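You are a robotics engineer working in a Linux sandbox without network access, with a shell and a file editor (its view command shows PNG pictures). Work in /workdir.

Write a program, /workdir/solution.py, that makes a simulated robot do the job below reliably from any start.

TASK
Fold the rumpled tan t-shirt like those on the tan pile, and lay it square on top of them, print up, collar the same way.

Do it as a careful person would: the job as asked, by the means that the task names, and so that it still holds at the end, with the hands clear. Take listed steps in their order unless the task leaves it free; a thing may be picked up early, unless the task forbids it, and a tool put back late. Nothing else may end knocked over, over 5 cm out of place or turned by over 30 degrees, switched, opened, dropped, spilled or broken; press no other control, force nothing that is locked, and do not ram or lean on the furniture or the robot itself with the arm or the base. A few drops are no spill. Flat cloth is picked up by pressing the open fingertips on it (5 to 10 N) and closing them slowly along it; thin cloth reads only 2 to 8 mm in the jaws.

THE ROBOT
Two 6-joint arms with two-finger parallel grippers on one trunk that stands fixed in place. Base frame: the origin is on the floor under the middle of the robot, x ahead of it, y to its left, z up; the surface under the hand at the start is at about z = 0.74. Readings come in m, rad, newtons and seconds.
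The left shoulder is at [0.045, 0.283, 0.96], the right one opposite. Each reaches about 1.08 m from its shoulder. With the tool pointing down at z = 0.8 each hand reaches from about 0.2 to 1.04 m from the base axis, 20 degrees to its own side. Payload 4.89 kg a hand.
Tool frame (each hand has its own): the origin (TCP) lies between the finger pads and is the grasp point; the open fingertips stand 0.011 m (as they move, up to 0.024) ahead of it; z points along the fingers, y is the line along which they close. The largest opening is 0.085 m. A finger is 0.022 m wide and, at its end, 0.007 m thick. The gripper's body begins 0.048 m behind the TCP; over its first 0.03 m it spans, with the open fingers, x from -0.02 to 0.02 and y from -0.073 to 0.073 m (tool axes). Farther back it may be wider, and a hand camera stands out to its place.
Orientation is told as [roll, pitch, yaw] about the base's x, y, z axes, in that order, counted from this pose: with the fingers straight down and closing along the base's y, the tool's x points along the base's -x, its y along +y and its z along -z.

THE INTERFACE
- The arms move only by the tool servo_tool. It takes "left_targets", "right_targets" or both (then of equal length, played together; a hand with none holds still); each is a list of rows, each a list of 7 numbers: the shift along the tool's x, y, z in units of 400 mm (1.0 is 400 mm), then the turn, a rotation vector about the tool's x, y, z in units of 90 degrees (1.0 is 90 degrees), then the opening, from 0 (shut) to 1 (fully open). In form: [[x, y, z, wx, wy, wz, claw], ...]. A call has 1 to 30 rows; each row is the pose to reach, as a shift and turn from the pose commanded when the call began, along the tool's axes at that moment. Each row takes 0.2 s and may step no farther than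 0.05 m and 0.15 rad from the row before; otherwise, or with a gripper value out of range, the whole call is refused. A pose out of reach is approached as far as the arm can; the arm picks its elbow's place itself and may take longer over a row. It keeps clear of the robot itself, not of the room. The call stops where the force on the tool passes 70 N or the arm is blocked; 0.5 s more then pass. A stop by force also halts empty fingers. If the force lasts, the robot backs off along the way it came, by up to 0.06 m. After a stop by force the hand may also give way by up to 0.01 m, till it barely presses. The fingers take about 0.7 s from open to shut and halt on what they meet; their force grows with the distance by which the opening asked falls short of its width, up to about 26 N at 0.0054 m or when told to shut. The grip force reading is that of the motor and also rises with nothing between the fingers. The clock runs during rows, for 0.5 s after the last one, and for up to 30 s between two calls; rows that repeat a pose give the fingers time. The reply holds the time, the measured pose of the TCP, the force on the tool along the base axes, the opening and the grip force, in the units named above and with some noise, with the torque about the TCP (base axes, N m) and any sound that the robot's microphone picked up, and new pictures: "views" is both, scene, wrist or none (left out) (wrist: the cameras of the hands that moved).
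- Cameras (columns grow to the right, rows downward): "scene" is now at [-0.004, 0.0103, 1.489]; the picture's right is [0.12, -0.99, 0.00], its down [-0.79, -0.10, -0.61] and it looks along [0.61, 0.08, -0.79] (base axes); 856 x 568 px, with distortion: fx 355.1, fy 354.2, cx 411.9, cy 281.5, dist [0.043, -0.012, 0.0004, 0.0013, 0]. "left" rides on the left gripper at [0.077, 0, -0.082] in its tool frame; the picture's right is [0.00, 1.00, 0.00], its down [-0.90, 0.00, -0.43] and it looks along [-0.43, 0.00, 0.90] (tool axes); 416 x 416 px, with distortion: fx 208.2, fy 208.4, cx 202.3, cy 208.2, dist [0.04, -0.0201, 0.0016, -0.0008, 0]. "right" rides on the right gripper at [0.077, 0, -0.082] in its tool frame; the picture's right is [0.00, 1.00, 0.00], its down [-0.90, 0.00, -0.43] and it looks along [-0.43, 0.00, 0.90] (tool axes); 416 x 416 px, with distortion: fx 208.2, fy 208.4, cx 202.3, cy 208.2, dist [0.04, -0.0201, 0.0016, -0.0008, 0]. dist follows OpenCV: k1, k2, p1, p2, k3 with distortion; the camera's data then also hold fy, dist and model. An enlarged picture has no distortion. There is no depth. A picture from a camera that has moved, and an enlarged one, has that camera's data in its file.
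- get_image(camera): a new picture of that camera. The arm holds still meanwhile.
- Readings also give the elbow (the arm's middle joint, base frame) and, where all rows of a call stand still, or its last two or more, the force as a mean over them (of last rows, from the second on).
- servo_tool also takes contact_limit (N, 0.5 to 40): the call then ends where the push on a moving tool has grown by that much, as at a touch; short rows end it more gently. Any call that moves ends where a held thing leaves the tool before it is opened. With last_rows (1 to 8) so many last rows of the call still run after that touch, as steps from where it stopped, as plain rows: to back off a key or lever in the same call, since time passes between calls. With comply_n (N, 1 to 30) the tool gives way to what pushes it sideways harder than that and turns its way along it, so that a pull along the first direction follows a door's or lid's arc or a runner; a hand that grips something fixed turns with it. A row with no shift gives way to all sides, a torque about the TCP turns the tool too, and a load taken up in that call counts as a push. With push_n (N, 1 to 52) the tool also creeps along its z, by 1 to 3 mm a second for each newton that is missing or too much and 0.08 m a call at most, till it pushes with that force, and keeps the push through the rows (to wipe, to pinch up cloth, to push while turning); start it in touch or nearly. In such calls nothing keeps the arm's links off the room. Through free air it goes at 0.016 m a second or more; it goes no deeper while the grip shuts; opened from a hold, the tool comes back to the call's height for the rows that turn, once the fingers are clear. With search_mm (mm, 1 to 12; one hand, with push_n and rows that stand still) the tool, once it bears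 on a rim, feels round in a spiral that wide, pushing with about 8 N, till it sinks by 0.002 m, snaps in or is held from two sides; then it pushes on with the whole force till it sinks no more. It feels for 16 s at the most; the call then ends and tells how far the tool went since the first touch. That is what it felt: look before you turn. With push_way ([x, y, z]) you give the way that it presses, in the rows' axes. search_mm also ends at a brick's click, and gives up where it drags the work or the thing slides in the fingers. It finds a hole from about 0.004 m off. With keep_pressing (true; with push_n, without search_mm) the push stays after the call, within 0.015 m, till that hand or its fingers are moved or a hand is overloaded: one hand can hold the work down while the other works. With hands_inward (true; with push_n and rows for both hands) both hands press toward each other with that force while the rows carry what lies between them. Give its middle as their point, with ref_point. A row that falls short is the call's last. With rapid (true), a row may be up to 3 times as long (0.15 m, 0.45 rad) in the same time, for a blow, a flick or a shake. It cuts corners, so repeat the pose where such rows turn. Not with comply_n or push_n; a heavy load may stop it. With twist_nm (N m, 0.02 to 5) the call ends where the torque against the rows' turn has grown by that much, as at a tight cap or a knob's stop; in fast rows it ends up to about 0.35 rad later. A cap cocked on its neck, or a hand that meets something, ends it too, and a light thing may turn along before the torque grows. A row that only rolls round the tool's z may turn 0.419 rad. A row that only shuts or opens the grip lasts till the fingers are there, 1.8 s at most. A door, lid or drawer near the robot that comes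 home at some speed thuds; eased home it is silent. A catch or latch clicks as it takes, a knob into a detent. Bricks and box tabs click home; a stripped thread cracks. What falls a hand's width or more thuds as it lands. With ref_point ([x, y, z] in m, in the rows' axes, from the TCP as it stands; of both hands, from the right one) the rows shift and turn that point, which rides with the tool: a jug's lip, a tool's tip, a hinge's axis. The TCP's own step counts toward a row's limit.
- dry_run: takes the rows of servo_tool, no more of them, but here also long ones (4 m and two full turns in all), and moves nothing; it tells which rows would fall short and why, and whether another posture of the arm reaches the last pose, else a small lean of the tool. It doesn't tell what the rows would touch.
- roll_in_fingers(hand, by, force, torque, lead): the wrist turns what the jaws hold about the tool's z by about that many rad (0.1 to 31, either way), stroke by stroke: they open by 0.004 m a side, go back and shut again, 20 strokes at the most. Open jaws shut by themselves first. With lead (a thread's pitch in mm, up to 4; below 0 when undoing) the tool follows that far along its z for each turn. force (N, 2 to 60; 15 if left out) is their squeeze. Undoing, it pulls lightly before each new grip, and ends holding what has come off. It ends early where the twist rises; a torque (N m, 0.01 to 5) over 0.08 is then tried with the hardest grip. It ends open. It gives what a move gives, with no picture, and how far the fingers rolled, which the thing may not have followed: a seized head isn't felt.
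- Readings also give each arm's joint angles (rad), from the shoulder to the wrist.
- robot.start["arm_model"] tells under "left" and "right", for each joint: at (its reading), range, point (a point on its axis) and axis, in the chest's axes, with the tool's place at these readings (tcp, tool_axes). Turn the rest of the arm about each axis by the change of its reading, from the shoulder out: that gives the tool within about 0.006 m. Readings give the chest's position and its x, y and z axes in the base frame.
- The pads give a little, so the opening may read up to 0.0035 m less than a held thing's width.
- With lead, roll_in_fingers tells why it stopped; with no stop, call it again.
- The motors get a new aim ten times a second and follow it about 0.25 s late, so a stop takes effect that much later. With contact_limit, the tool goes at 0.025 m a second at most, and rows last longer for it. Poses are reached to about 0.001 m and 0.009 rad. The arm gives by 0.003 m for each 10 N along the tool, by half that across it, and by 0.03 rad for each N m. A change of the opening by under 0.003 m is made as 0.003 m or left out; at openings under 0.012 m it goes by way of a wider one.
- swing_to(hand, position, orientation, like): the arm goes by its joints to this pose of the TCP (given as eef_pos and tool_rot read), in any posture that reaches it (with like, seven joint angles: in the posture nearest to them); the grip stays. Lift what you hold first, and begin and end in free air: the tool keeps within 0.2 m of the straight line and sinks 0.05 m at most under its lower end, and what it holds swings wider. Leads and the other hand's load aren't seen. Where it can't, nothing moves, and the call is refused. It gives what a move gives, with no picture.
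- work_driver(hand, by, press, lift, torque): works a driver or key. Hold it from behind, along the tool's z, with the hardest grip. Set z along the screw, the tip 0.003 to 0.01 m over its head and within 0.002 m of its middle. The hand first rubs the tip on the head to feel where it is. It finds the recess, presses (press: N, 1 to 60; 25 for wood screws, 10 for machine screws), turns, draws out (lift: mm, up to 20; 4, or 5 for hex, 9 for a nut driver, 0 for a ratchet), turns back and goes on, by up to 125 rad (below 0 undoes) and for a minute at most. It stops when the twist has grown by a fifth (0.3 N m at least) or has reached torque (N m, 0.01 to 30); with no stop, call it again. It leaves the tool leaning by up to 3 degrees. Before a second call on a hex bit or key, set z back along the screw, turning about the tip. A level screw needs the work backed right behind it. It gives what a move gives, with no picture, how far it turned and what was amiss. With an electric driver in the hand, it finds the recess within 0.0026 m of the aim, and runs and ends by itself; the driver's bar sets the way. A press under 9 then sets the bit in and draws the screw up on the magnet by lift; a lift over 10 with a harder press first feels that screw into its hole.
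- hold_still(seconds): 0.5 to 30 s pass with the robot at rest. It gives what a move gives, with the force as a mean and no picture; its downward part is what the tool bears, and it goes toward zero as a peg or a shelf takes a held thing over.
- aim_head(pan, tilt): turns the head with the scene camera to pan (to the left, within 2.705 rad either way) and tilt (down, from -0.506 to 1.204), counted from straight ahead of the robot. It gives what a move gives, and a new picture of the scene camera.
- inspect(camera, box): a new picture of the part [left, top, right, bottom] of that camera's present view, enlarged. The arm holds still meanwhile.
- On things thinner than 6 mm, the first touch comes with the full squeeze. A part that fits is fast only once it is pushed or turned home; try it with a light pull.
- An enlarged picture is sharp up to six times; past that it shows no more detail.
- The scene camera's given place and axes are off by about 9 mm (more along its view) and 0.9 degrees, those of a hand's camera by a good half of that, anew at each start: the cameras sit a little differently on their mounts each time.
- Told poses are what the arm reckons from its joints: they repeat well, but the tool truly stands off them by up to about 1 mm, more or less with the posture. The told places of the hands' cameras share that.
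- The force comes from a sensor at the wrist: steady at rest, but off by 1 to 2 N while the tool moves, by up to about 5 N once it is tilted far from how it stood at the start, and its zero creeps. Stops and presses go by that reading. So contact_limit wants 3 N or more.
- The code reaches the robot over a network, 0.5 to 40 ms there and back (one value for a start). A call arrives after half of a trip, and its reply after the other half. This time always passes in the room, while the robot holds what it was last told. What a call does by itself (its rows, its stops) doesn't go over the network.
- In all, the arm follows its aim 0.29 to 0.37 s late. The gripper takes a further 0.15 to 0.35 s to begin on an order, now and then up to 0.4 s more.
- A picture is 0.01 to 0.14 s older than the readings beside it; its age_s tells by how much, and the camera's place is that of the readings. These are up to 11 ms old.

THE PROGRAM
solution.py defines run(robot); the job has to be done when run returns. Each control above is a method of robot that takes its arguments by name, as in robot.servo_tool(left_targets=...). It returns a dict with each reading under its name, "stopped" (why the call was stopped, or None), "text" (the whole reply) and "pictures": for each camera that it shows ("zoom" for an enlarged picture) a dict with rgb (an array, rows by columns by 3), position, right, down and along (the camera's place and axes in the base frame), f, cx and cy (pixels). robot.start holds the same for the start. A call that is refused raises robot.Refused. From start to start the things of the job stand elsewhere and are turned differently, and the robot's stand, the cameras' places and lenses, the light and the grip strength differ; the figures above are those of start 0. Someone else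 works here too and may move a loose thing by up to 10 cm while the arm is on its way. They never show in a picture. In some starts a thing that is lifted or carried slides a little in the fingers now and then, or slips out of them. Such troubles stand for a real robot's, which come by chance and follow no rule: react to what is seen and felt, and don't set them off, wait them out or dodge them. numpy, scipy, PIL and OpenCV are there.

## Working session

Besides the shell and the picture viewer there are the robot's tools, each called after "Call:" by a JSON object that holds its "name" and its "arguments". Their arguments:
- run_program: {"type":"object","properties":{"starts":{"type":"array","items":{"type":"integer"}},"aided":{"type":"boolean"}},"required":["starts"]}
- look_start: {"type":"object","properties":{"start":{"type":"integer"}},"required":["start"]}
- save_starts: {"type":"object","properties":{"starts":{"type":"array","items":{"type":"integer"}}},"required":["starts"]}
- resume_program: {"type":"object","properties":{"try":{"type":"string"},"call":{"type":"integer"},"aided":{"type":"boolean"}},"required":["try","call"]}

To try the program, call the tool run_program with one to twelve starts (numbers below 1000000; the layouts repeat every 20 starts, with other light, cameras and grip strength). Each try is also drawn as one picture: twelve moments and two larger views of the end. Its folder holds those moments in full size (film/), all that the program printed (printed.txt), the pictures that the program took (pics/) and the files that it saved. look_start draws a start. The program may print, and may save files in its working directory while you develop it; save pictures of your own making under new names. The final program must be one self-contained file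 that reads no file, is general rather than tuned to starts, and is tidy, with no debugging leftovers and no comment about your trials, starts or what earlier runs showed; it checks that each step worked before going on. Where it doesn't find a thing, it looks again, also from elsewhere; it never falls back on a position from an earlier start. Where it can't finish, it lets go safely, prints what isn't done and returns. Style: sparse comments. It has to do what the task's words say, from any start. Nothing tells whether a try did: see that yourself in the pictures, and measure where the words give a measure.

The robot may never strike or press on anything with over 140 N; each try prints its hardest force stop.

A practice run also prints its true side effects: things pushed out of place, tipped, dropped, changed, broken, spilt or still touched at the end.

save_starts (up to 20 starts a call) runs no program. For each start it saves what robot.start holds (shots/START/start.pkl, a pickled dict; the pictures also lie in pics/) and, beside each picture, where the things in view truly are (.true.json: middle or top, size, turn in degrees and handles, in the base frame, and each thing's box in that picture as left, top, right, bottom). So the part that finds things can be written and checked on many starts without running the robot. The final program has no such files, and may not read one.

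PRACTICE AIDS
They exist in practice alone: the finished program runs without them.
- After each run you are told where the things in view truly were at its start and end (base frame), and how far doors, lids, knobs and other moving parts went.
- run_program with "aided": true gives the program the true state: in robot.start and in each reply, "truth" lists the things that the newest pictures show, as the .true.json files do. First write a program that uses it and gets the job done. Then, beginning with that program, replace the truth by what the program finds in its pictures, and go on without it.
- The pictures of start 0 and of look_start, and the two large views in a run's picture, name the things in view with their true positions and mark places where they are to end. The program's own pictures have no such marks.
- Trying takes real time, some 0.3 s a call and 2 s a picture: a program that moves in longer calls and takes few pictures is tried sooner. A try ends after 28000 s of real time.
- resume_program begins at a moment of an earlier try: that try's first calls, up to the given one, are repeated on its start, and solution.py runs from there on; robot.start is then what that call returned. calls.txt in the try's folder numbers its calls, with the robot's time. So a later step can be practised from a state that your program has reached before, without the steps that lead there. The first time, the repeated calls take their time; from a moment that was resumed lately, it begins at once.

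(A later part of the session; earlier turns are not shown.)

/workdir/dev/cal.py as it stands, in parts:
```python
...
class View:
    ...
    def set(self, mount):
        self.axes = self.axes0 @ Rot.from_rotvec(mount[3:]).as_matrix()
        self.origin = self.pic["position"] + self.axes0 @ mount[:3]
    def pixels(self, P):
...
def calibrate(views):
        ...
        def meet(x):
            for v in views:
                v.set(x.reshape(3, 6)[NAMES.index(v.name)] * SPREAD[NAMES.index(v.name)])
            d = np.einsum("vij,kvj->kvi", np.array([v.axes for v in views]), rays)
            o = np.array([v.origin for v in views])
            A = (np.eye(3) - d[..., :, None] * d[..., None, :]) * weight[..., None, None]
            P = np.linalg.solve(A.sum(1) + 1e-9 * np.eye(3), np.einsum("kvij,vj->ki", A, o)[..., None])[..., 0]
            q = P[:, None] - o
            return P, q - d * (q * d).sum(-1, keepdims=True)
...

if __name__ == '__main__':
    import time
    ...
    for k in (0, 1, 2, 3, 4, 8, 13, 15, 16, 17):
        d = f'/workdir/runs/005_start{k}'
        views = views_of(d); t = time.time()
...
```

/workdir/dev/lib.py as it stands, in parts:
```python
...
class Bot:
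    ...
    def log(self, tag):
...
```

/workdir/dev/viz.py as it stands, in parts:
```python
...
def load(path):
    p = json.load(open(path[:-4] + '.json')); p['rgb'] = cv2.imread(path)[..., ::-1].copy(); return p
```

View /workdir/pics/t.png

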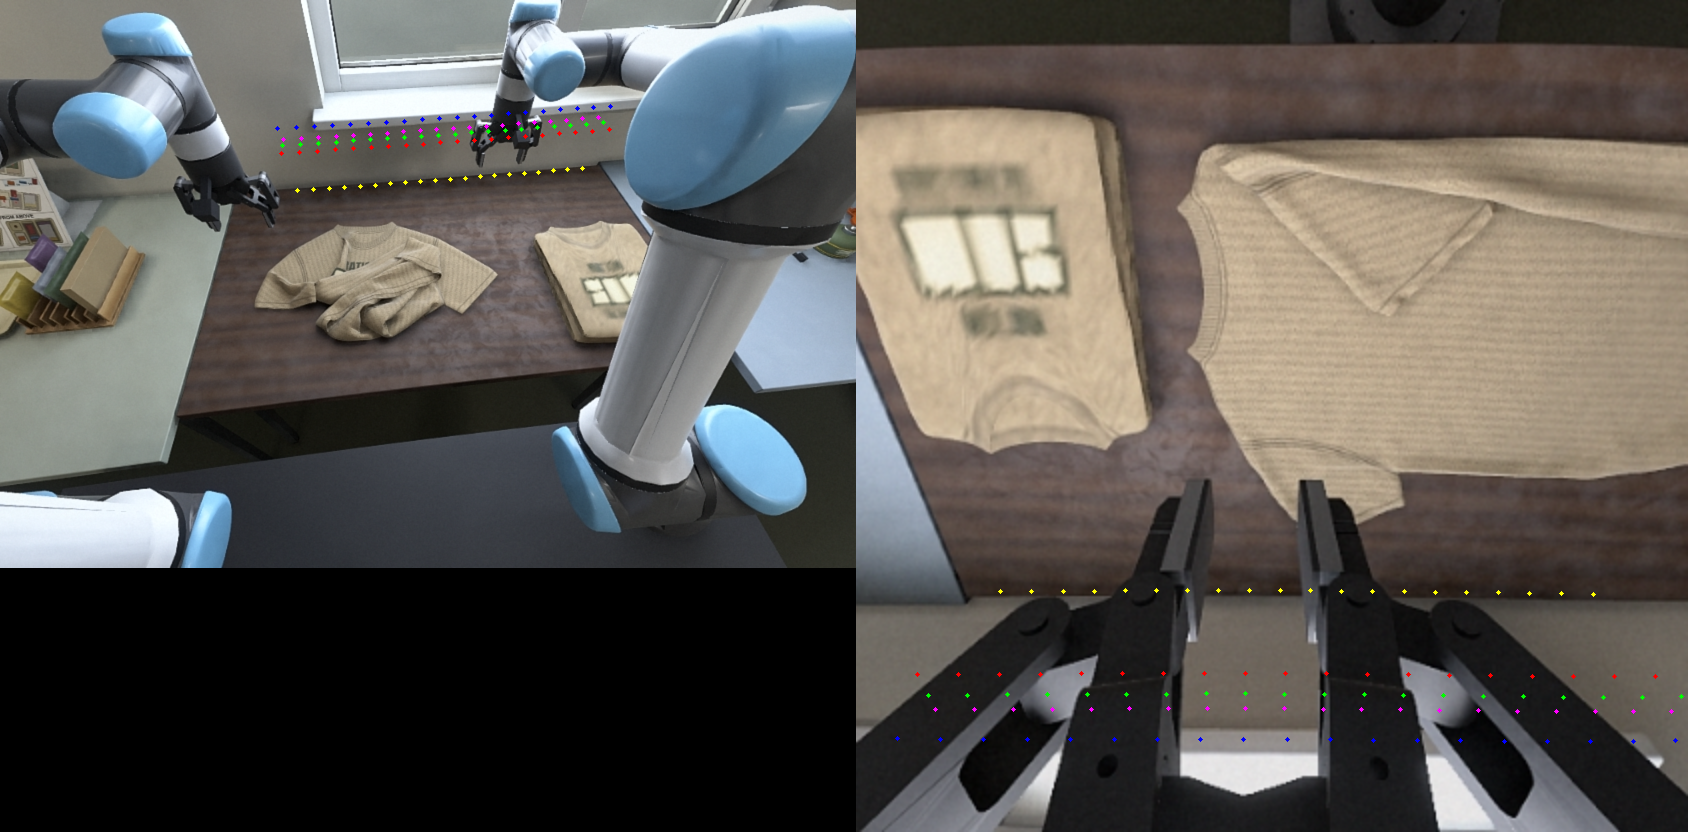

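```bash
cd /workdir; cat > dev/p_base.py <<'E'
"""Fold the rumpled t-shirt and lay it square on the pile of folded ones."""
import cv2
import numpy as np
from scipy import ndimage
from scipy.spatial.transform import Rotation

HANDS = ("left", "right")
SIDE = {"left": 1.0, "right": -1.0}
TABLE = 0.74
UP = np.array([0.0, 0.0, 1.0])
QUARTER = np.pi / 2


class Trouble(Exception):
    pass


def vec(*values):
    return np.array(values, float)


def unit(angle):
    return vec(np.cos(angle), np.sin(angle))


def angle_of(d):
    return np.arctan2(d[1], d[0])


def wrap(angle):
    return (angle + np.pi) % (2 * np.pi) - np.pi


def length(d):
    return np.linalg.norm(d, axis=-1)


def at(xy, height):
    return vec(xy[0], xy[1], TABLE + height)


class Frame:
    """Garment coordinates: u to the left of the heading, v back from the origin."""

    def __init__(self, origin, heading):
        self.origin, self.heading = np.asarray(origin, float), heading
        self.ahead, self.left = unit(heading), unit(heading + QUARTER)

    def xy(self, u, v):
        return self.origin + np.multiply.outer(u, self.left) - np.multiply.outer(v, self.ahead)

    def uv(self, xy):
        d = xy - self.origin
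        return d @ self.left, -d @ self.ahead

E
cat > dev/p_see.py <<'E'

# Seeing: every picture is redrawn as a plan of the table.

CELL = 0.0015
PLAN_CORNER = vec(1.2, 0.66)
PLAN_ROWS, PLAN_COLS = 700, 1060
CAMERAS = ("scene",) + HANDS
MOUNT_SPREAD = np.array([[6, 6, 12, 10, 10, 10], [3.5, 3.5, 7, 6, 6, 6], [3.5, 3.5, 7, 6, 6, 6]]) / 1000


def to_xy(px):
    return PLAN_CORNER - np.asarray(px, float)[..., ::-1] * CELL


def to_px(xy):
    return ((PLAN_CORNER - xy) / CELL)[..., ::-1]


PLAN = to_xy(np.dstack(np.meshgrid(np.arange(PLAN_COLS), np.arange(PLAN_ROWS)))).astype("f4")


def blur(image, sigma):
    return cv2.GaussianBlur(image.astype("f4"), (0, 0), sigma)


def grown(mask, by):
    if by < 0:
        return cv2.distanceTransform(mask.astype("u1"), cv2.DIST_L2, 5) > -by / CELL
    return cv2.distanceTransform((~mask).astype("u1"), cv2.DIST_L2, 5) <= by / CELL


def patches(mask, least_area=0.004):
    _, labels, stats, _ = cv2.connectedComponentsWithStats(mask.astype("u1"), connectivity=4)
    order = 1 + np.argsort(-stats[1:, cv2.CC_STAT_AREA])
    return [labels == i for i in order if stats[i, cv2.CC_STAT_AREA] * CELL**2 > least_area]


def polygon(points):
    return cv2.fillPoly(np.zeros(PLAN.shape[:2], "u1"), [to_px(points).round().astype("i4")], 1) > 0


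def tint(rgb, sigma=1.2):
    """Excess of green: low on the brown table, high on the tan cloth, in warm or cold light."""
    return np.log(blur(rgb, sigma) + 4) @ np.float32([-1, 2, -1])


def two_levels(values):
    cut = np.percentile(values, [5, 95]).mean()
    for _ in range(5):
        low, high = np.median(values[values < cut]), np.median(values[values >= cut])
        cut = (low + high) / 2
    return low, high


def detail(rgb):
    grey = np.log(blur(rgb[..., 1], 1) + 12)
    return grey - blur(grey, 6)


class View:
    def __init__(self, camera, picture, mount):
        self.camera, self.picture = camera, picture
        self.remount(mount)

    def remount(self, mount):
        told = np.stack([self.picture[k] for k in ("right", "down", "along")], 1)
        self.axes = told @ Rotation.from_rotvec(mount[3:]).as_matrix()
        self.origin = self.picture["position"] + told @ mount[:3]

    def pixels(self, xy, height):
        p = self.picture
        d = xy @ self.axes[:2].astype("f4") + ((at((0, 0), height) - self.origin) @ self.axes).astype("f4")
        x, y = (d[..., i] / np.maximum(d[..., 2], 1e-3) for i in (0, 1))
        k1, k2, p1, p2, k3 = np.float32(p.get("dist", [0] * 5))
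        r2 = np.minimum(x * x + y * y, 3)
        radial = 1 + r2 * (k1 + r2 * (k2 + r2 * k3))
        col = p["cx"] + p["f"] * (x * radial + 2 * p1 * x * y + p2 * (r2 + 2 * x * x))
        row = p["cy"] + p.get("fy", p["f"]) * (y * radial + 2 * p2 * x * y + p1 * (r2 + 2 * y * y))
        return np.where(r2 < 3, col, -9).astype("f4"), row.astype("f4")

    def plan(self, height, cells=PLAN):
        """The picture as if all lay at this height, and where it shows anything."""
        col, row = self.pixels(cells, height)
        rgb = np.ascontiguousarray(self.picture["rgb"])
        above_fingers = self.picture["cy"] + 0.11 * self.picture["f"]
        last_row = rgb.shape[0] - 3 if self.camera == "scene" else above_fingers
        seen = (col > 2) & (col < rgb.shape[1] - 3) & (row > 2) & (row < last_row)
        return cv2.remap(rgb, col, row, cv2.INTER_LINEAR), seen


def shared_rays(views, reach, half=11, height=0.01):
    """Rays (camera axes) from each view to small marks that at least three of them show."""
    plans = [view.plan(height) for view in views]
    images = [detail(rgb) for rgb, _ in plans]
    span = half + reach
    inner = np.pad(np.ones((PLAN_ROWS - 2 * span, PLAN_COLS - 2 * span), bool), span)
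    usable = [grown(seen, -1.5 * half * CELL) & inner for _, seen in plans]
    shared = (usable[0] & (sum(usable) > 2)).astype("u1")
    rays = []
    for c, r in cv2.goodFeaturesToTrack(images[0], 400, 0.003, 10, mask=shared, blockSize=9)[:, 0].astype(int):
        mark = images[0][r - half:r + half + 1, c - half:c + half + 1]
        found = np.zeros((len(views), 3))
        for i, view in enumerate(views):
            if not usable[i][r, c]:
                continue
            around = images[i][r - span:r + span + 1, c - span:c + span + 1]
            fit = cv2.matchTemplate(around, mark, cv2.TM_CCOEFF_NORMED)
            _, best, _, (a, b) = cv2.minMaxLoc(fit)
            rival = cv2.circle(fit.copy(), (a, b), 4, -1, -1).max()
            if best < max(0.75, rival + 0.06) or max(abs(a - reach), abs(b - reach)) == reach:
                continue
            before, after = vec(fit[b, a - 1], fit[b - 1, a]), vec(fit[b, a + 1], fit[b + 1, a])
            px = vec(c + a, r + b) - reach + 0.5 * (before - after) / (before + after - 2 * best - 1e-6)
            ray = (at(to_xy(px), height) - view.origin) @ view.axes
            found[i] = ray / length(ray)
        if found.any(1).sum() > 2:
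            rays.append(found)
    return np.array(rays)


def fit_mounts(views):
    """Offsets of the cameras on their mounts that make their rays meet, the lowest on the table."""
    def meet(x, rays, weight):
        mounts = dict(zip(CAMERAS, x.reshape(3, 6) * MOUNT_SPREAD))
        for view in views:
            view.remount(mounts[view.camera])
        d = np.einsum("vij,kvj->kvi", np.array([view.axes for view in views]), rays)
        origins = np.array([view.origin for view in views])
        across = (np.eye(3) - d[..., :, None] * d[..., None, :]) * weight[..., None, None]
        points = np.linalg.solve(across.sum(1), np.einsum("kvij,vj->ki", across, origins)[..., None])[..., 0]
        gaps = points[:, None] - origins
        return points[:, 2], (gaps - d * (gaps * d).sum(-1, keepdims=True)) * (weight > 0)[..., None]

    def errors(x):
        heights, gaps = meet(x, rays, weight)
        sag = heights[flat].mean() - TABLE - 0.003
        return np.r_[(gaps * np.sqrt(weight)[..., None]).ravel() / 0.002, x, sag / 0.0007]

    x = np.zeros(18)
    for reach in (24, 16):
        rays = shared_rays(views, reach)
        if len(rays) < 20:
            break
        weight = rays.any(-1) * 1.0
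        for scale in (0.008, 0.004, 0.002, 0.001, 0.001):
            heights, gaps = meet(x, rays, weight)
            sure = length(gaps).max(1) <= max(2 * scale, np.median(length(gaps).max(1)))
            flat = sure & (abs(heights - np.percentile(heights[sure], 25, method="nearest")) < 0.003)
            weight = rays.any(-1) / (1 + (length(gaps) / scale) ** 2) ** 2
            now = errors(x)
            slopes = np.stack([(errors(x + 0.01 * e) - now) / 0.01 for e in np.eye(18)], 1)
            x = x - np.linalg.lstsq(slopes, now, rcond=None)[0]
        meet(x, rays, weight)
    return dict(zip(CAMERAS, x.reshape(3, 6) * MOUNT_SPREAD))


class Shape:
    """The outline of a piece of cloth on the table."""

    COLLAR = np.array([[0.079, 0.002], [0.06, 0.009], [0.04, 0.014], [0.02, 0.017], [0.0, 0.018],
                       [0.088, 0.01], [0.098, 0.019], [0.11, 0.025], [0.125, 0.032]])

    def __init__(self, mask):
        self.mask = mask
        self.area = mask.sum() * CELL**2
        inside, outside = (cv2.distanceTransform(m.astype("u1"), cv2.DIST_L2, 5) for m in (mask, ~mask))
        self.depths = (inside - outside - np.where(mask, 0.5, -0.5)) * CELL
        outline = max(cv2.findContours(mask.astype("u1"), cv2.RETR_EXTERNAL, cv2.CHAIN_APPROX_NONE)[0], key=len)
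        self.outline = to_xy(outline[:, 0])
        self.middle = PLAN[mask].mean(0, dtype=float)

    def depth(self, xy):
        px = to_px(np.asarray(xy))
        return ndimage.map_coordinates(self.depths, [px[..., 1], px[..., 0]], order=1, mode="nearest")

    def edge(self, start, direction):
        """The last point of cloth on a line."""
        line = start + np.outer(np.arange(-0.3, 0.8, 0.001), direction)
        inside = np.flatnonzero(self.depth(line) > 0)
        if not len(inside):
            raise Trouble("the shirt does not lie as expected")
        return line[inside[-1]]

    def corner(self, direction):
        reach = self.outline @ direction
        return self.outline[reach > reach.max() - 0.003].mean(0)

    def collar(self, near=None):
        """The frame between the two tips of the collar, found on the outline, or None."""
        ring = ndimage.gaussian_filter1d(self.outline, 1.5, axis=0, mode="wrap")
        bulge = length(ring - (np.roll(ring, 7, 0) + np.roll(ring, -7, 0)) / 2)
        bulge *= self.depth((np.roll(ring, 7, 0) + np.roll(ring, -7, 0)) / 2) > 0
        tips = ring[(bulge == ndimage.maximum_filter1d(bulge, 9, mode="wrap")) & (bulge > 0.0012)]
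        u, v = np.vstack([self.COLLAR, self.COLLAR * [-1, 1]]).T
        best, least = None, 0.0045
        for a in tips:
            for b in tips[abs(length(tips - a) - 0.152) < 0.03]:
                frame = Frame((a + b) / 2, angle_of(a - b) - QUARTER)
                frame.origin += 0.002 * frame.ahead
                if near and (length(frame.origin - near.origin) > 0.16 or frame.ahead @ near.ahead < 0.8):
                    continue
                misfit = np.abs(self.depth(frame.xy(u * length(a - b) / 0.155, v))).mean()
                if misfit < least and self.depth(frame.xy(vec(-0.07, 0, 0.07), vec(0.05, 0.06, 0.05))).min() > 0.01:
                    best, least = frame, misfit
                    best.misfit, best.span = misfit, length(a - b)
        return best


class Table:
    def __init__(self, view):
        rgb, seen = view.plan(0)
        values = tint(rgb, 2.5)
        before_robot = seen & (abs(PLAN - vec(0.65, -0.1)) < (0.25, 0.45)).all(-1)
        low, high = two_levels(values[before_robot])
        bare = patches(grown(seen & (values < low + 0.35 * (high - low)), -0.006), 0.1)
        if not bare:
            raise Trouble("the table is not in sight")
        (self.near, self.right), (self.far, self.left) = np.percentile(PLAN[grown(bare[0], 0.006)], [0.1, 99.9], axis=0)
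        self.corners = np.array([[self.near, self.right], [self.near, self.left], [self.far, self.left], [self.far, self.right]])
        self.mask = grown(polygon(self.corners), -0.004)
        self.levels = {}

    def tone(self, view, height):
        """0 on the bare table and 1 on cloth, and where that is known."""
        rgb, seen = view.plan(height)
        seen &= self.mask
        values = tint(rgb)
        if view.camera not in self.levels:
            self.levels[view.camera] = two_levels(values[seen])
        low, high = self.levels[view.camera]
        return np.where(rgb.min(-1) > 215, 1, (values - low) / (high - low)), seen

    def cloth(self, views, height=0.003):
        """Cells that no view shows bare."""
        covered, known = self.mask.copy(), np.zeros_like(self.mask)
        for view in views:
            tone, seen = self.tone(view, height)
            covered &= ~seen | ((tone > 0.65) & (blur(tone, 3) > 0.45))
            known |= seen
        return grown(grown(ndimage.binary_fill_holes(covered & known), -0.0015), 0.0015)
E
cat > dev/t_see.py <<'E'
import sys, pickle, re, time, glob
exec(open('/workdir/dev/p_base.py').read() + open('/workdir/dev/p_see.py').read())
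def ld(d, f): return pickle.load(open(f'{d}/{f}.pkl', 'rb'))
def owns(d):
    L=open(d+'/log.txt').read().split('\n'); out={}
    for a,b in zip(L,L[1:]):
        m=re.match(r'\[(\d)\]',a)
        if m and 'own' in b: out[m.group(1)]=np.array(re.findall(r'\[([-\d.]+), ([-\d.]+), ([-\d.]+)\]',b),float)
    return out
def mark(im,p,col=(0,0,255),t=1): cv2.drawMarker(im,tuple(map(int,to_px(np.asarray(p)[:2]).round())),col,t,9)
if __name__ == '__main__':
    rows = []
    for k in (0, 1, 2, 3, 4, 8, 13, 15, 16, 17):
        d = f'/workdir/runs/005_start{k}'; t0 = time.time()
        P = [ld(d, f) for f in ('look_0', 'cal_a', 'cal_b', 'cal_c')]
        views = [View('scene', P[0]['scene'], np.zeros(6))] + [View(h, p[h], np.zeros(6)) for p in P for h in HANDS]
        M = fit_mounts(views); pickle.dump(M, open(d + '/mounts.pkl', 'wb')); T = Table(views[0]); own = owns(d); row = []
        print(k, f'{time.time()-t0:.1f}s table {T.near:.3f} {T.far:.3f} {T.left:.3f} {T.right:.3f}', end=' | ')
        for tag in '012':
            p = ld(d, 'look_' + tag); vs = [View(c, p[c], M[c]) for c in CAMERAS]
            m = T.cloth(vs); im = vs[0].plan(0.003)[0][..., ::-1].copy()
            ps = patches(m); S = max((Shape(q) for q in ps), key=lambda s: s.middle[1])
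            for q in ps:
                im[q & ~grown(q, -0.0016)] = (0, 255, 0)
            c = S.collar()
            if c:
                mark(im, c.xy(.079, 0), (255, 0, 0), 0); mark(im, c.xy(-.079, 0), (255, 0, 0), 0)
                print(f'{c.misfit*1000:.1f} span {c.span:.3f} neck', (np.array(c.uv(own[tag][4][:2])) * 1000).round(), end=' | ')
            else: print('none', end=' | ')
            for o in own[tag]: mark(im, o)
            row.append(im[130:640, 130:760])
        print({c: np.round(l, 2) for c, l in T.levels.items()}['scene'])
        rows.append(np.hstack(row))
    cv2.imwrite('/workdir/pics/t.png', cv2.resize(np.vstack([rows[i] for i in (0, 2, 4, 8)]), None, fx=.9, fy=.9, interpolation=cv2.INTER_AREA))
E
python dev/t_see.py
```

```text
0 1.7s table 0.275 0.979 0.435 -0.762 | 2.4 span 0.161 neck [-1. 17.] | 3.1 span 0.155 neck [-4. 21.] | 3.1 span 0.153 neck [ 0. 20.] | [-0.08  0.08]
1 1.6s table 0.270 0.978 0.437 -0.762 | 2.4 span 0.161 neck [ 0. 15.] | 3.1 span 0.149 neck [ 0. 19.] | 4.2 span 0.146 neck [ 2. 24.] | [-0.11  0.06]
2 1.3s table 0.271 0.979 0.438 -0.762 | 2.5 span 0.160 neck [-0. 15.] | 3.3 span 0.156 neck [-1. 21.] | none | [-0.09  0.06]
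3 1.5s table 0.273 0.975 0.435 -0.762 | 2.4 span 0.160 neck [-1. 13.] | 4.3 span 0.146 neck [ 1. 20.] | 1.3 span 0.155 neck [-1. 18.] | [-0.08  0.07]
4 1.5s table 0.270 0.979 0.438 -0.762 | 2.5 span 0.155 neck [ 5. 15.] | 3.9 span 0.152 neck [-1. 20.] | 1.7 span 0.147 neck [ 2. 17.] | [-0.07  0.11]
8 1.6s table 0.275 0.967 0.435 -0.759 | 2.1 span 0.158 neck [ 1. 12.] | 4.4 span 0.147 neck [ 0. 21.] | 3.1 span 0.152 neck [ 1. 20.] | [-0.07  0.1 ]
13 1.5s table 0.275 0.972 0.433 -0.798 | 2.8 span 0.159 neck [-1. 12.] | 2.9 span 0.155 neck [-2. 19.] | 3.0 span 0.151 neck [ 0. 22.] | [-0.05  0.1 ]
15 1.5s table 0.271 0.978 0.438 -0.765 | 2.2 span 0.158 neck [-2. 16.] | 3.1 span 0.155 neck [-2. 21.] | 2.4 span 0.148 neck [ 1. 18.] | [-0.14  0.03]
16 1.6s table 0.271 0.974 0.437 -0.765 | 2.1 span 0.159 neck [ 1. 14.] | 3.8 span 0.162 neck [-7. 17.] | none | [-0.06  0.09]
17 1.5s table 0.275 0.974 0.437 -0.762 | 2.3 span 0.161 neck [-1. 14.] | 2.9 span 0.152 neck [ 1. 19.] | 2.6 span 0.154 neck [ 0. 21.] | [-0.09  0.08]
```

View /workdir/pics/t.png

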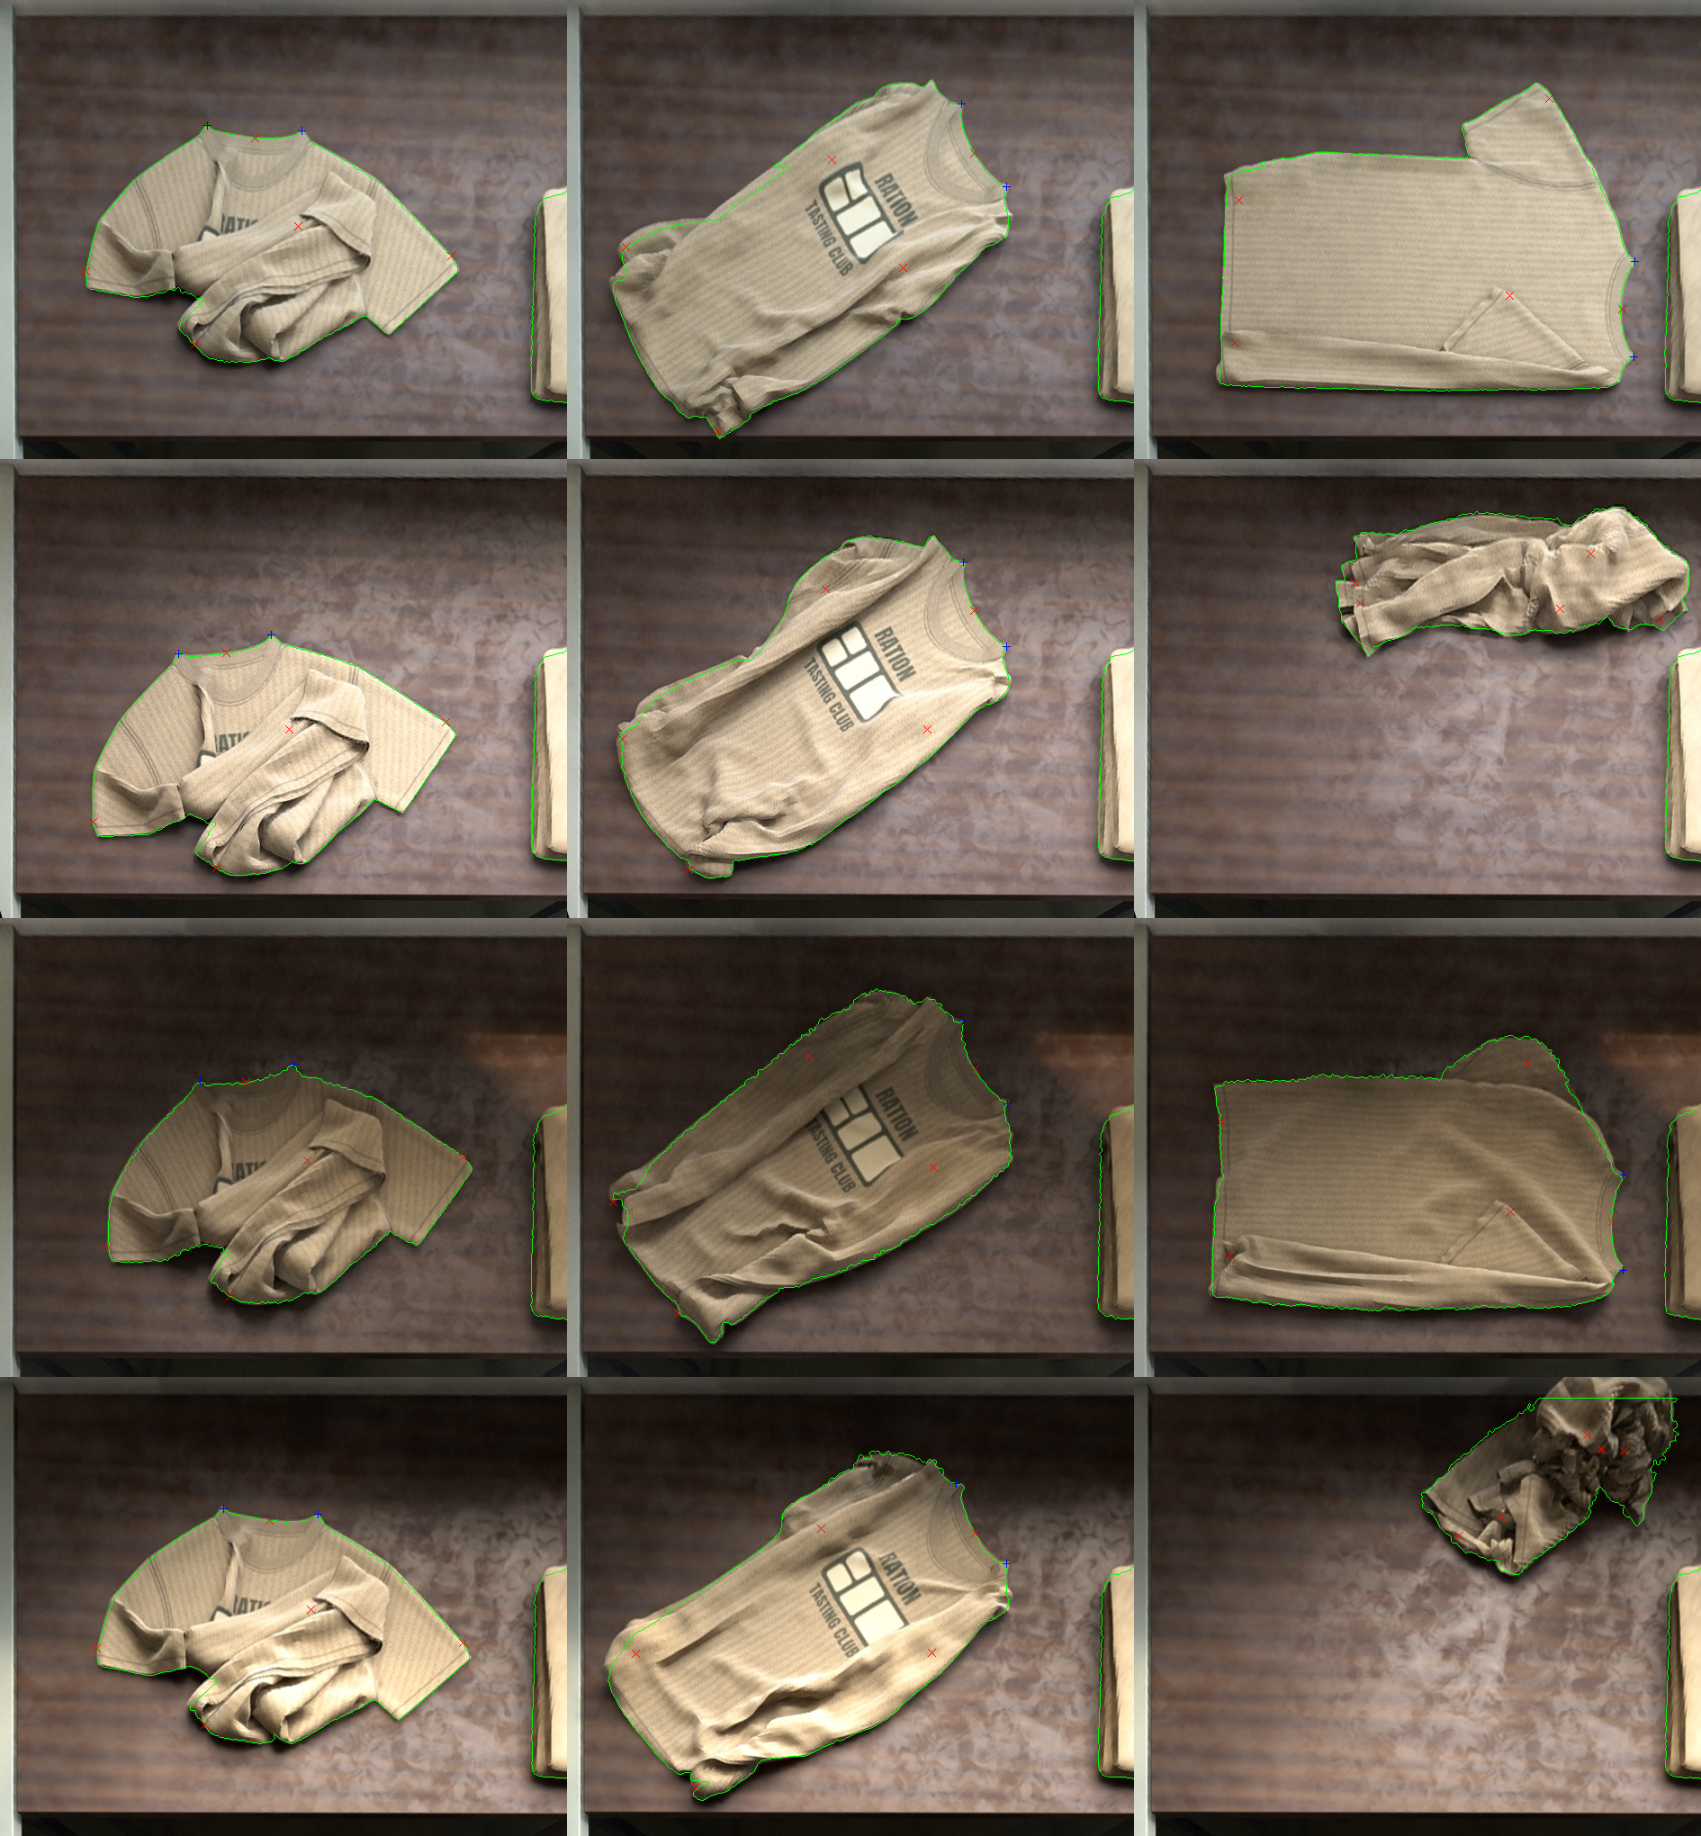

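```bash
cd /workdir; ls; ls dev; cat dev/p_base.py; cat dev/p_see.py
```

```text
dev
pics
runs
shots
solution.py
start0
cal.py
e1.py
e2.py
e3.py
e4.py
fake.py
kin.py
lib.py
p_base.py
p_see.py
sheet.py
t_see.py
viz.py
"""Fold the rumpled t-shirt and lay it square on the pile of folded ones."""
import cv2
import numpy as np
from scipy import ndimage
from scipy.spatial.transform import Rotation

HANDS = ("left", "right")
SIDE = {"left": 1.0, "right": -1.0}
TABLE = 0.74
UP = np.array([0.0, 0.0, 1.0])
QUARTER = np.pi / 2


class Trouble(Exception):
    pass


def vec(*values):
    return np.array(values, float)


def unit(angle):
    return vec(np.cos(angle), np.sin(angle))


def angle_of(d):
    return np.arctan2(d[1], d[0])


def wrap(angle):
    return (angle + np.pi) % (2 * np.pi) - np.pi


def length(d):
    return np.linalg.norm(d, axis=-1)


def at(xy, height):
    return vec(xy[0], xy[1], TABLE + height)


class Frame:
    """Garment coordinates: u to the left of the heading, v back from the origin."""

    def __init__(self, origin, heading):
        self.origin, self.heading = np.asarray(origin, float), heading
        self.ahead, self.left = unit(heading), unit(heading + QUARTER)

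    def xy(self, u, v):
        return self.origin + np.multiply.outer(u, self.left) - np.multiply.outer(v, self.ahead)

    def uv(self, xy):
        d = xy - self.origin
        return d @ self.left, -d @ self.ahead


# Seeing: every picture is redrawn as a plan of the table.

CELL = 0.0015
PLAN_CORNER = vec(1.2, 0.66)
PLAN_ROWS, PLAN_COLS = 700, 1060
CAMERAS = ("scene",) + HANDS
MOUNT_SPREAD = np.array([[6, 6, 12, 10, 10, 10], [3.5, 3.5, 7, 6, 6, 6], [3.5, 3.5, 7, 6, 6, 6]]) / 1000


def to_xy(px):
    return PLAN_CORNER - np.asarray(px, float)[..., ::-1] * CELL


def to_px(xy):
    return ((PLAN_CORNER - xy) / CELL)[..., ::-1]


PLAN = to_xy(np.dstack(np.meshgrid(np.arange(PLAN_COLS), np.arange(PLAN_ROWS)))).astype("f4")


def blur(image, sigma):
    return cv2.GaussianBlur(image.astype("f4"), (0, 0), sigma)


def grown(mask, by):
    if by < 0:
        return cv2.distanceTransform(mask.astype("u1"), cv2.DIST_L2, 5) > -by / CELL
    return cv2.distanceTransform((~mask).astype("u1"), cv2.DIST_L2, 5) <= by / CELL


def patches(mask, least_area=0.004):
    _, labels, stats, _ = cv2.connectedComponentsWithStats(mask.astype("u1"), connectivity=4)
    order = 1 + np.argsort(-stats[1:, cv2.CC_STAT_AREA])
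    return [labels == i for i in order if stats[i, cv2.CC_STAT_AREA] * CELL**2 > least_area]


def polygon(points):
    return cv2.fillPoly(np.zeros(PLAN.shape[:2], "u1"), [to_px(points).round().astype("i4")], 1) > 0


def tint(rgb, sigma=1.2):
    """Excess of green: low on the brown table, high on the tan cloth, in warm or cold light."""
    return np.log(blur(rgb, sigma) + 4) @ np.float32([-1, 2, -1])


def two_levels(values):
    cut = np.percentile(values, [5, 95]).mean()
    for _ in range(5):
        low, high = np.median(values[values < cut]), np.median(values[values >= cut])
        cut = (low + high) / 2
    return low, high


def detail(rgb):
    grey = np.log(blur(rgb[..., 1], 1) + 12)
    return grey - blur(grey, 6)


class View:
    def __init__(self, camera, picture, mount):
        self.camera, self.picture = camera, picture
        self.remount(mount)

    def remount(self, mount):
        told = np.stack([self.picture[k] for k in ("right", "down", "along")], 1)
        self.axes = told @ Rotation.from_rotvec(mount[3:]).as_matrix()
        self.origin = self.picture["position"] + told @ mount[:3]

    def pixels(self, xy, height):
        p = self.picture
        d = xy @ self.axes[:2].astype("f4") + ((at((0, 0), height) - self.origin) @ self.axes).astype("f4")
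        x, y = (d[..., i] / np.maximum(d[..., 2], 1e-3) for i in (0, 1))
        k1, k2, p1, p2, k3 = np.float32(p.get("dist", [0] * 5))
        r2 = np.minimum(x * x + y * y, 3)
        radial = 1 + r2 * (k1 + r2 * (k2 + r2 * k3))
        col = p["cx"] + p["f"] * (x * radial + 2 * p1 * x * y + p2 * (r2 + 2 * x * x))
        row = p["cy"] + p.get("fy", p["f"]) * (y * radial + 2 * p2 * x * y + p1 * (r2 + 2 * y * y))
        return np.where(r2 < 3, col, -9).astype("f4"), row.astype("f4")

    def plan(self, height, cells=PLAN):
        """The picture as if all lay at this height, and where it shows anything."""
        col, row = self.pixels(cells, height)
        rgb = np.ascontiguousarray(self.picture["rgb"])
        above_fingers = self.picture["cy"] + 0.11 * self.picture["f"]
        last_row = rgb.shape[0] - 3 if self.camera == "scene" else above_fingers
        seen = (col > 2) & (col < rgb.shape[1] - 3) & (row > 2) & (row < last_row)
        return cv2.remap(rgb, col, row, cv2.INTER_LINEAR), seen


def shared_rays(views, reach, half=11, height=0.01):
    """Rays (camera axes) from each view to small marks that at least three of them show."""
    plans = [view.plan(height) for view in views]
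    images = [detail(rgb) for rgb, _ in plans]
    span = half + reach
    inner = np.pad(np.ones((PLAN_ROWS - 2 * span, PLAN_COLS - 2 * span), bool), span)
    usable = [grown(seen, -1.5 * half * CELL) & inner for _, seen in plans]
    shared = (usable[0] & (sum(usable) > 2)).astype("u1")
    rays = []
    for c, r in cv2.goodFeaturesToTrack(images[0], 400, 0.003, 10, mask=shared, blockSize=9)[:, 0].astype(int):
        mark = images[0][r - half:r + half + 1, c - half:c + half + 1]
        found = np.zeros((len(views), 3))
        for i, view in enumerate(views):
            if not usable[i][r, c]:
                continue
            around = images[i][r - span:r + span + 1, c - span:c + span + 1]
            fit = cv2.matchTemplate(around, mark, cv2.TM_CCOEFF_NORMED)
            _, best, _, (a, b) = cv2.minMaxLoc(fit)
            rival = cv2.circle(fit.copy(), (a, b), 4, -1, -1).max()
            if best < max(0.75, rival + 0.06) or max(abs(a - reach), abs(b - reach)) == reach:
                continue
            before, after = vec(fit[b, a - 1], fit[b - 1, a]), vec(fit[b, a + 1], fit[b + 1, a])
            px = vec(c + a, r + b) - reach + 0.5 * (before - after) / (before + after - 2 * best - 1e-6)
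            ray = (at(to_xy(px), height) - view.origin) @ view.axes
            found[i] = ray / length(ray)
        if found.any(1).sum() > 2:
            rays.append(found)
    return np.array(rays)


def fit_mounts(views):
    """Offsets of the cameras on their mounts that make their rays meet, the lowest on the table."""
    def meet(x, rays, weight):
        mounts = dict(zip(CAMERAS, x.reshape(3, 6) * MOUNT_SPREAD))
        for view in views:
            view.remount(mounts[view.camera])
        d = np.einsum("vij,kvj->kvi", np.array([view.axes for view in views]), rays)
        origins = np.array([view.origin for view in views])
        across = (np.eye(3) - d[..., :, None] * d[..., None, :]) * weight[..., None, None]
        points = np.linalg.solve(across.sum(1), np.einsum("kvij,vj->ki", across, origins)[..., None])[..., 0]
        gaps = points[:, None] - origins
        return points[:, 2], (gaps - d * (gaps * d).sum(-1, keepdims=True)) * (weight > 0)[..., None]

    def errors(x):
        heights, gaps = meet(x, rays, weight)
        sag = heights[flat].mean() - TABLE - 0.003
        return np.r_[(gaps * np.sqrt(weight)[..., None]).ravel() / 0.002, x, sag / 0.0007]

    x = np.zeros(18)
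    for reach in (24, 16):
        rays = shared_rays(views, reach)
        if len(rays) < 20:
            break
        weight = rays.any(-1) * 1.0
        for scale in (0.008, 0.004, 0.002, 0.001, 0.001):
            heights, gaps = meet(x, rays, weight)
            sure = length(gaps).max(1) <= max(2 * scale, np.median(length(gaps).max(1)))
            flat = sure & (abs(heights - np.percentile(heights[sure], 25, method="nearest")) < 0.003)
            weight = rays.any(-1) / (1 + (length(gaps) / scale) ** 2) ** 2
            now = errors(x)
            slopes = np.stack([(errors(x + 0.01 * e) - now) / 0.01 for e in np.eye(18)], 1)
            x = x - np.linalg.lstsq(slopes, now, rcond=None)[0]
        meet(x, rays, weight)
    return dict(zip(CAMERAS, x.reshape(3, 6) * MOUNT_SPREAD))


class Shape:
    """The outline of a piece of cloth on the table."""

    COLLAR = np.array([[0.079, 0.002], [0.06, 0.009], [0.04, 0.014], [0.02, 0.017], [0.0, 0.018],
                       [0.088, 0.01], [0.098, 0.019], [0.11, 0.025], [0.125, 0.032]])

    def __init__(self, mask):
        self.mask = mask
        self.area = mask.sum() * CELL**2
        inside, outside = (cv2.distanceTransform(m.astype("u1"), cv2.DIST_L2, 5) for m in (mask, ~mask))
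        self.depths = (inside - outside - np.where(mask, 0.5, -0.5)) * CELL
        outline = max(cv2.findContours(mask.astype("u1"), cv2.RETR_EXTERNAL, cv2.CHAIN_APPROX_NONE)[0], key=len)
        self.outline = to_xy(outline[:, 0])
        self.middle = PLAN[mask].mean(0, dtype=float)

    def depth(self, xy):
        px = to_px(np.asarray(xy))
        return ndimage.map_coordinates(self.depths, [px[..., 1], px[..., 0]], order=1, mode="nearest")

    def edge(self, start, direction):
        """The last point of cloth on a line."""
        line = start + np.outer(np.arange(-0.3, 0.8, 0.001), direction)
        inside = np.flatnonzero(self.depth(line) > 0)
        if not len(inside):
            raise Trouble("the shirt does not lie as expected")
        return line[inside[-1]]

    def corner(self, direction):
        reach = self.outline @ direction
        return self.outline[reach > reach.max() - 0.003].mean(0)

    def collar(self, near=None):
        """The frame between the two tips of the collar, found on the outline, or None."""
        ring = ndimage.gaussian_filter1d(self.outline, 1.5, axis=0, mode="wrap")
        bulge = length(ring - (np.roll(ring, 7, 0) + np.roll(ring, -7, 0)) / 2)
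        bulge *= self.depth((np.roll(ring, 7, 0) + np.roll(ring, -7, 0)) / 2) > 0
        tips = ring[(bulge == ndimage.maximum_filter1d(bulge, 9, mode="wrap")) & (bulge > 0.0012)]
        u, v = np.vstack([self.COLLAR, self.COLLAR * [-1, 1]]).T
        best, least = None, 0.0045
        for a in tips:
            for b in tips[abs(length(tips - a) - 0.152) < 0.03]:
                frame = Frame((a + b) / 2, angle_of(a - b) - QUARTER)
                frame.origin += 0.002 * frame.ahead
                if near and (length(frame.origin - near.origin) > 0.16 or frame.ahead @ near.ahead < 0.8):
                    continue
                misfit = np.abs(self.depth(frame.xy(u * length(a - b) / 0.155, v))).mean()
                if misfit < least and self.depth(frame.xy(vec(-0.07, 0, 0.07), vec(0.05, 0.06, 0.05))).min() > 0.01:
                    best, least = frame, misfit
                    best.misfit, best.span = misfit, length(a - b)
        return best


class Table:
    def __init__(self, view):
        rgb, seen = view.plan(0)
        values = tint(rgb, 2.5)
        before_robot = seen & (abs(PLAN - vec(0.65, -0.1)) < (0.25, 0.45)).all(-1)
        low, high = two_levels(values[before_robot])
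        bare = patches(grown(seen & (values < low + 0.35 * (high - low)), -0.006), 0.1)
        if not bare:
            raise Trouble("the table is not in sight")
        (self.near, self.right), (self.far, self.left) = np.percentile(PLAN[grown(bare[0], 0.006)], [0.1, 99.9], axis=0)
        self.corners = np.array([[self.near, self.right], [self.near, self.left], [self.far, self.left], [self.far, self.right]])
        self.mask = grown(polygon(self.corners), -0.004)
        self.levels = {}

    def tone(self, view, height):
        """0 on the bare table and 1 on cloth, and where that is known."""
        rgb, seen = view.plan(height)
        seen &= self.mask
        values = tint(rgb)
        if view.camera not in self.levels:
            self.levels[view.camera] = two_levels(values[seen])
        low, high = self.levels[view.camera]
        return np.where(rgb.min(-1) > 215, 1, (values - low) / (high - low)), seen

    def cloth(self, views, height=0.003):
        """Cells that no view shows bare."""
        covered, known = self.mask.copy(), np.zeros_like(self.mask)
        for view in views:
            tone, seen = self.tone(view, height)
            covered &= ~seen | ((tone > 0.65) & (blur(tone, 3) > 0.45))
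            known |= seen
        return grown(grown(ndimage.binary_fill_holes(covered & known), -0.0015), 0.0015)
```

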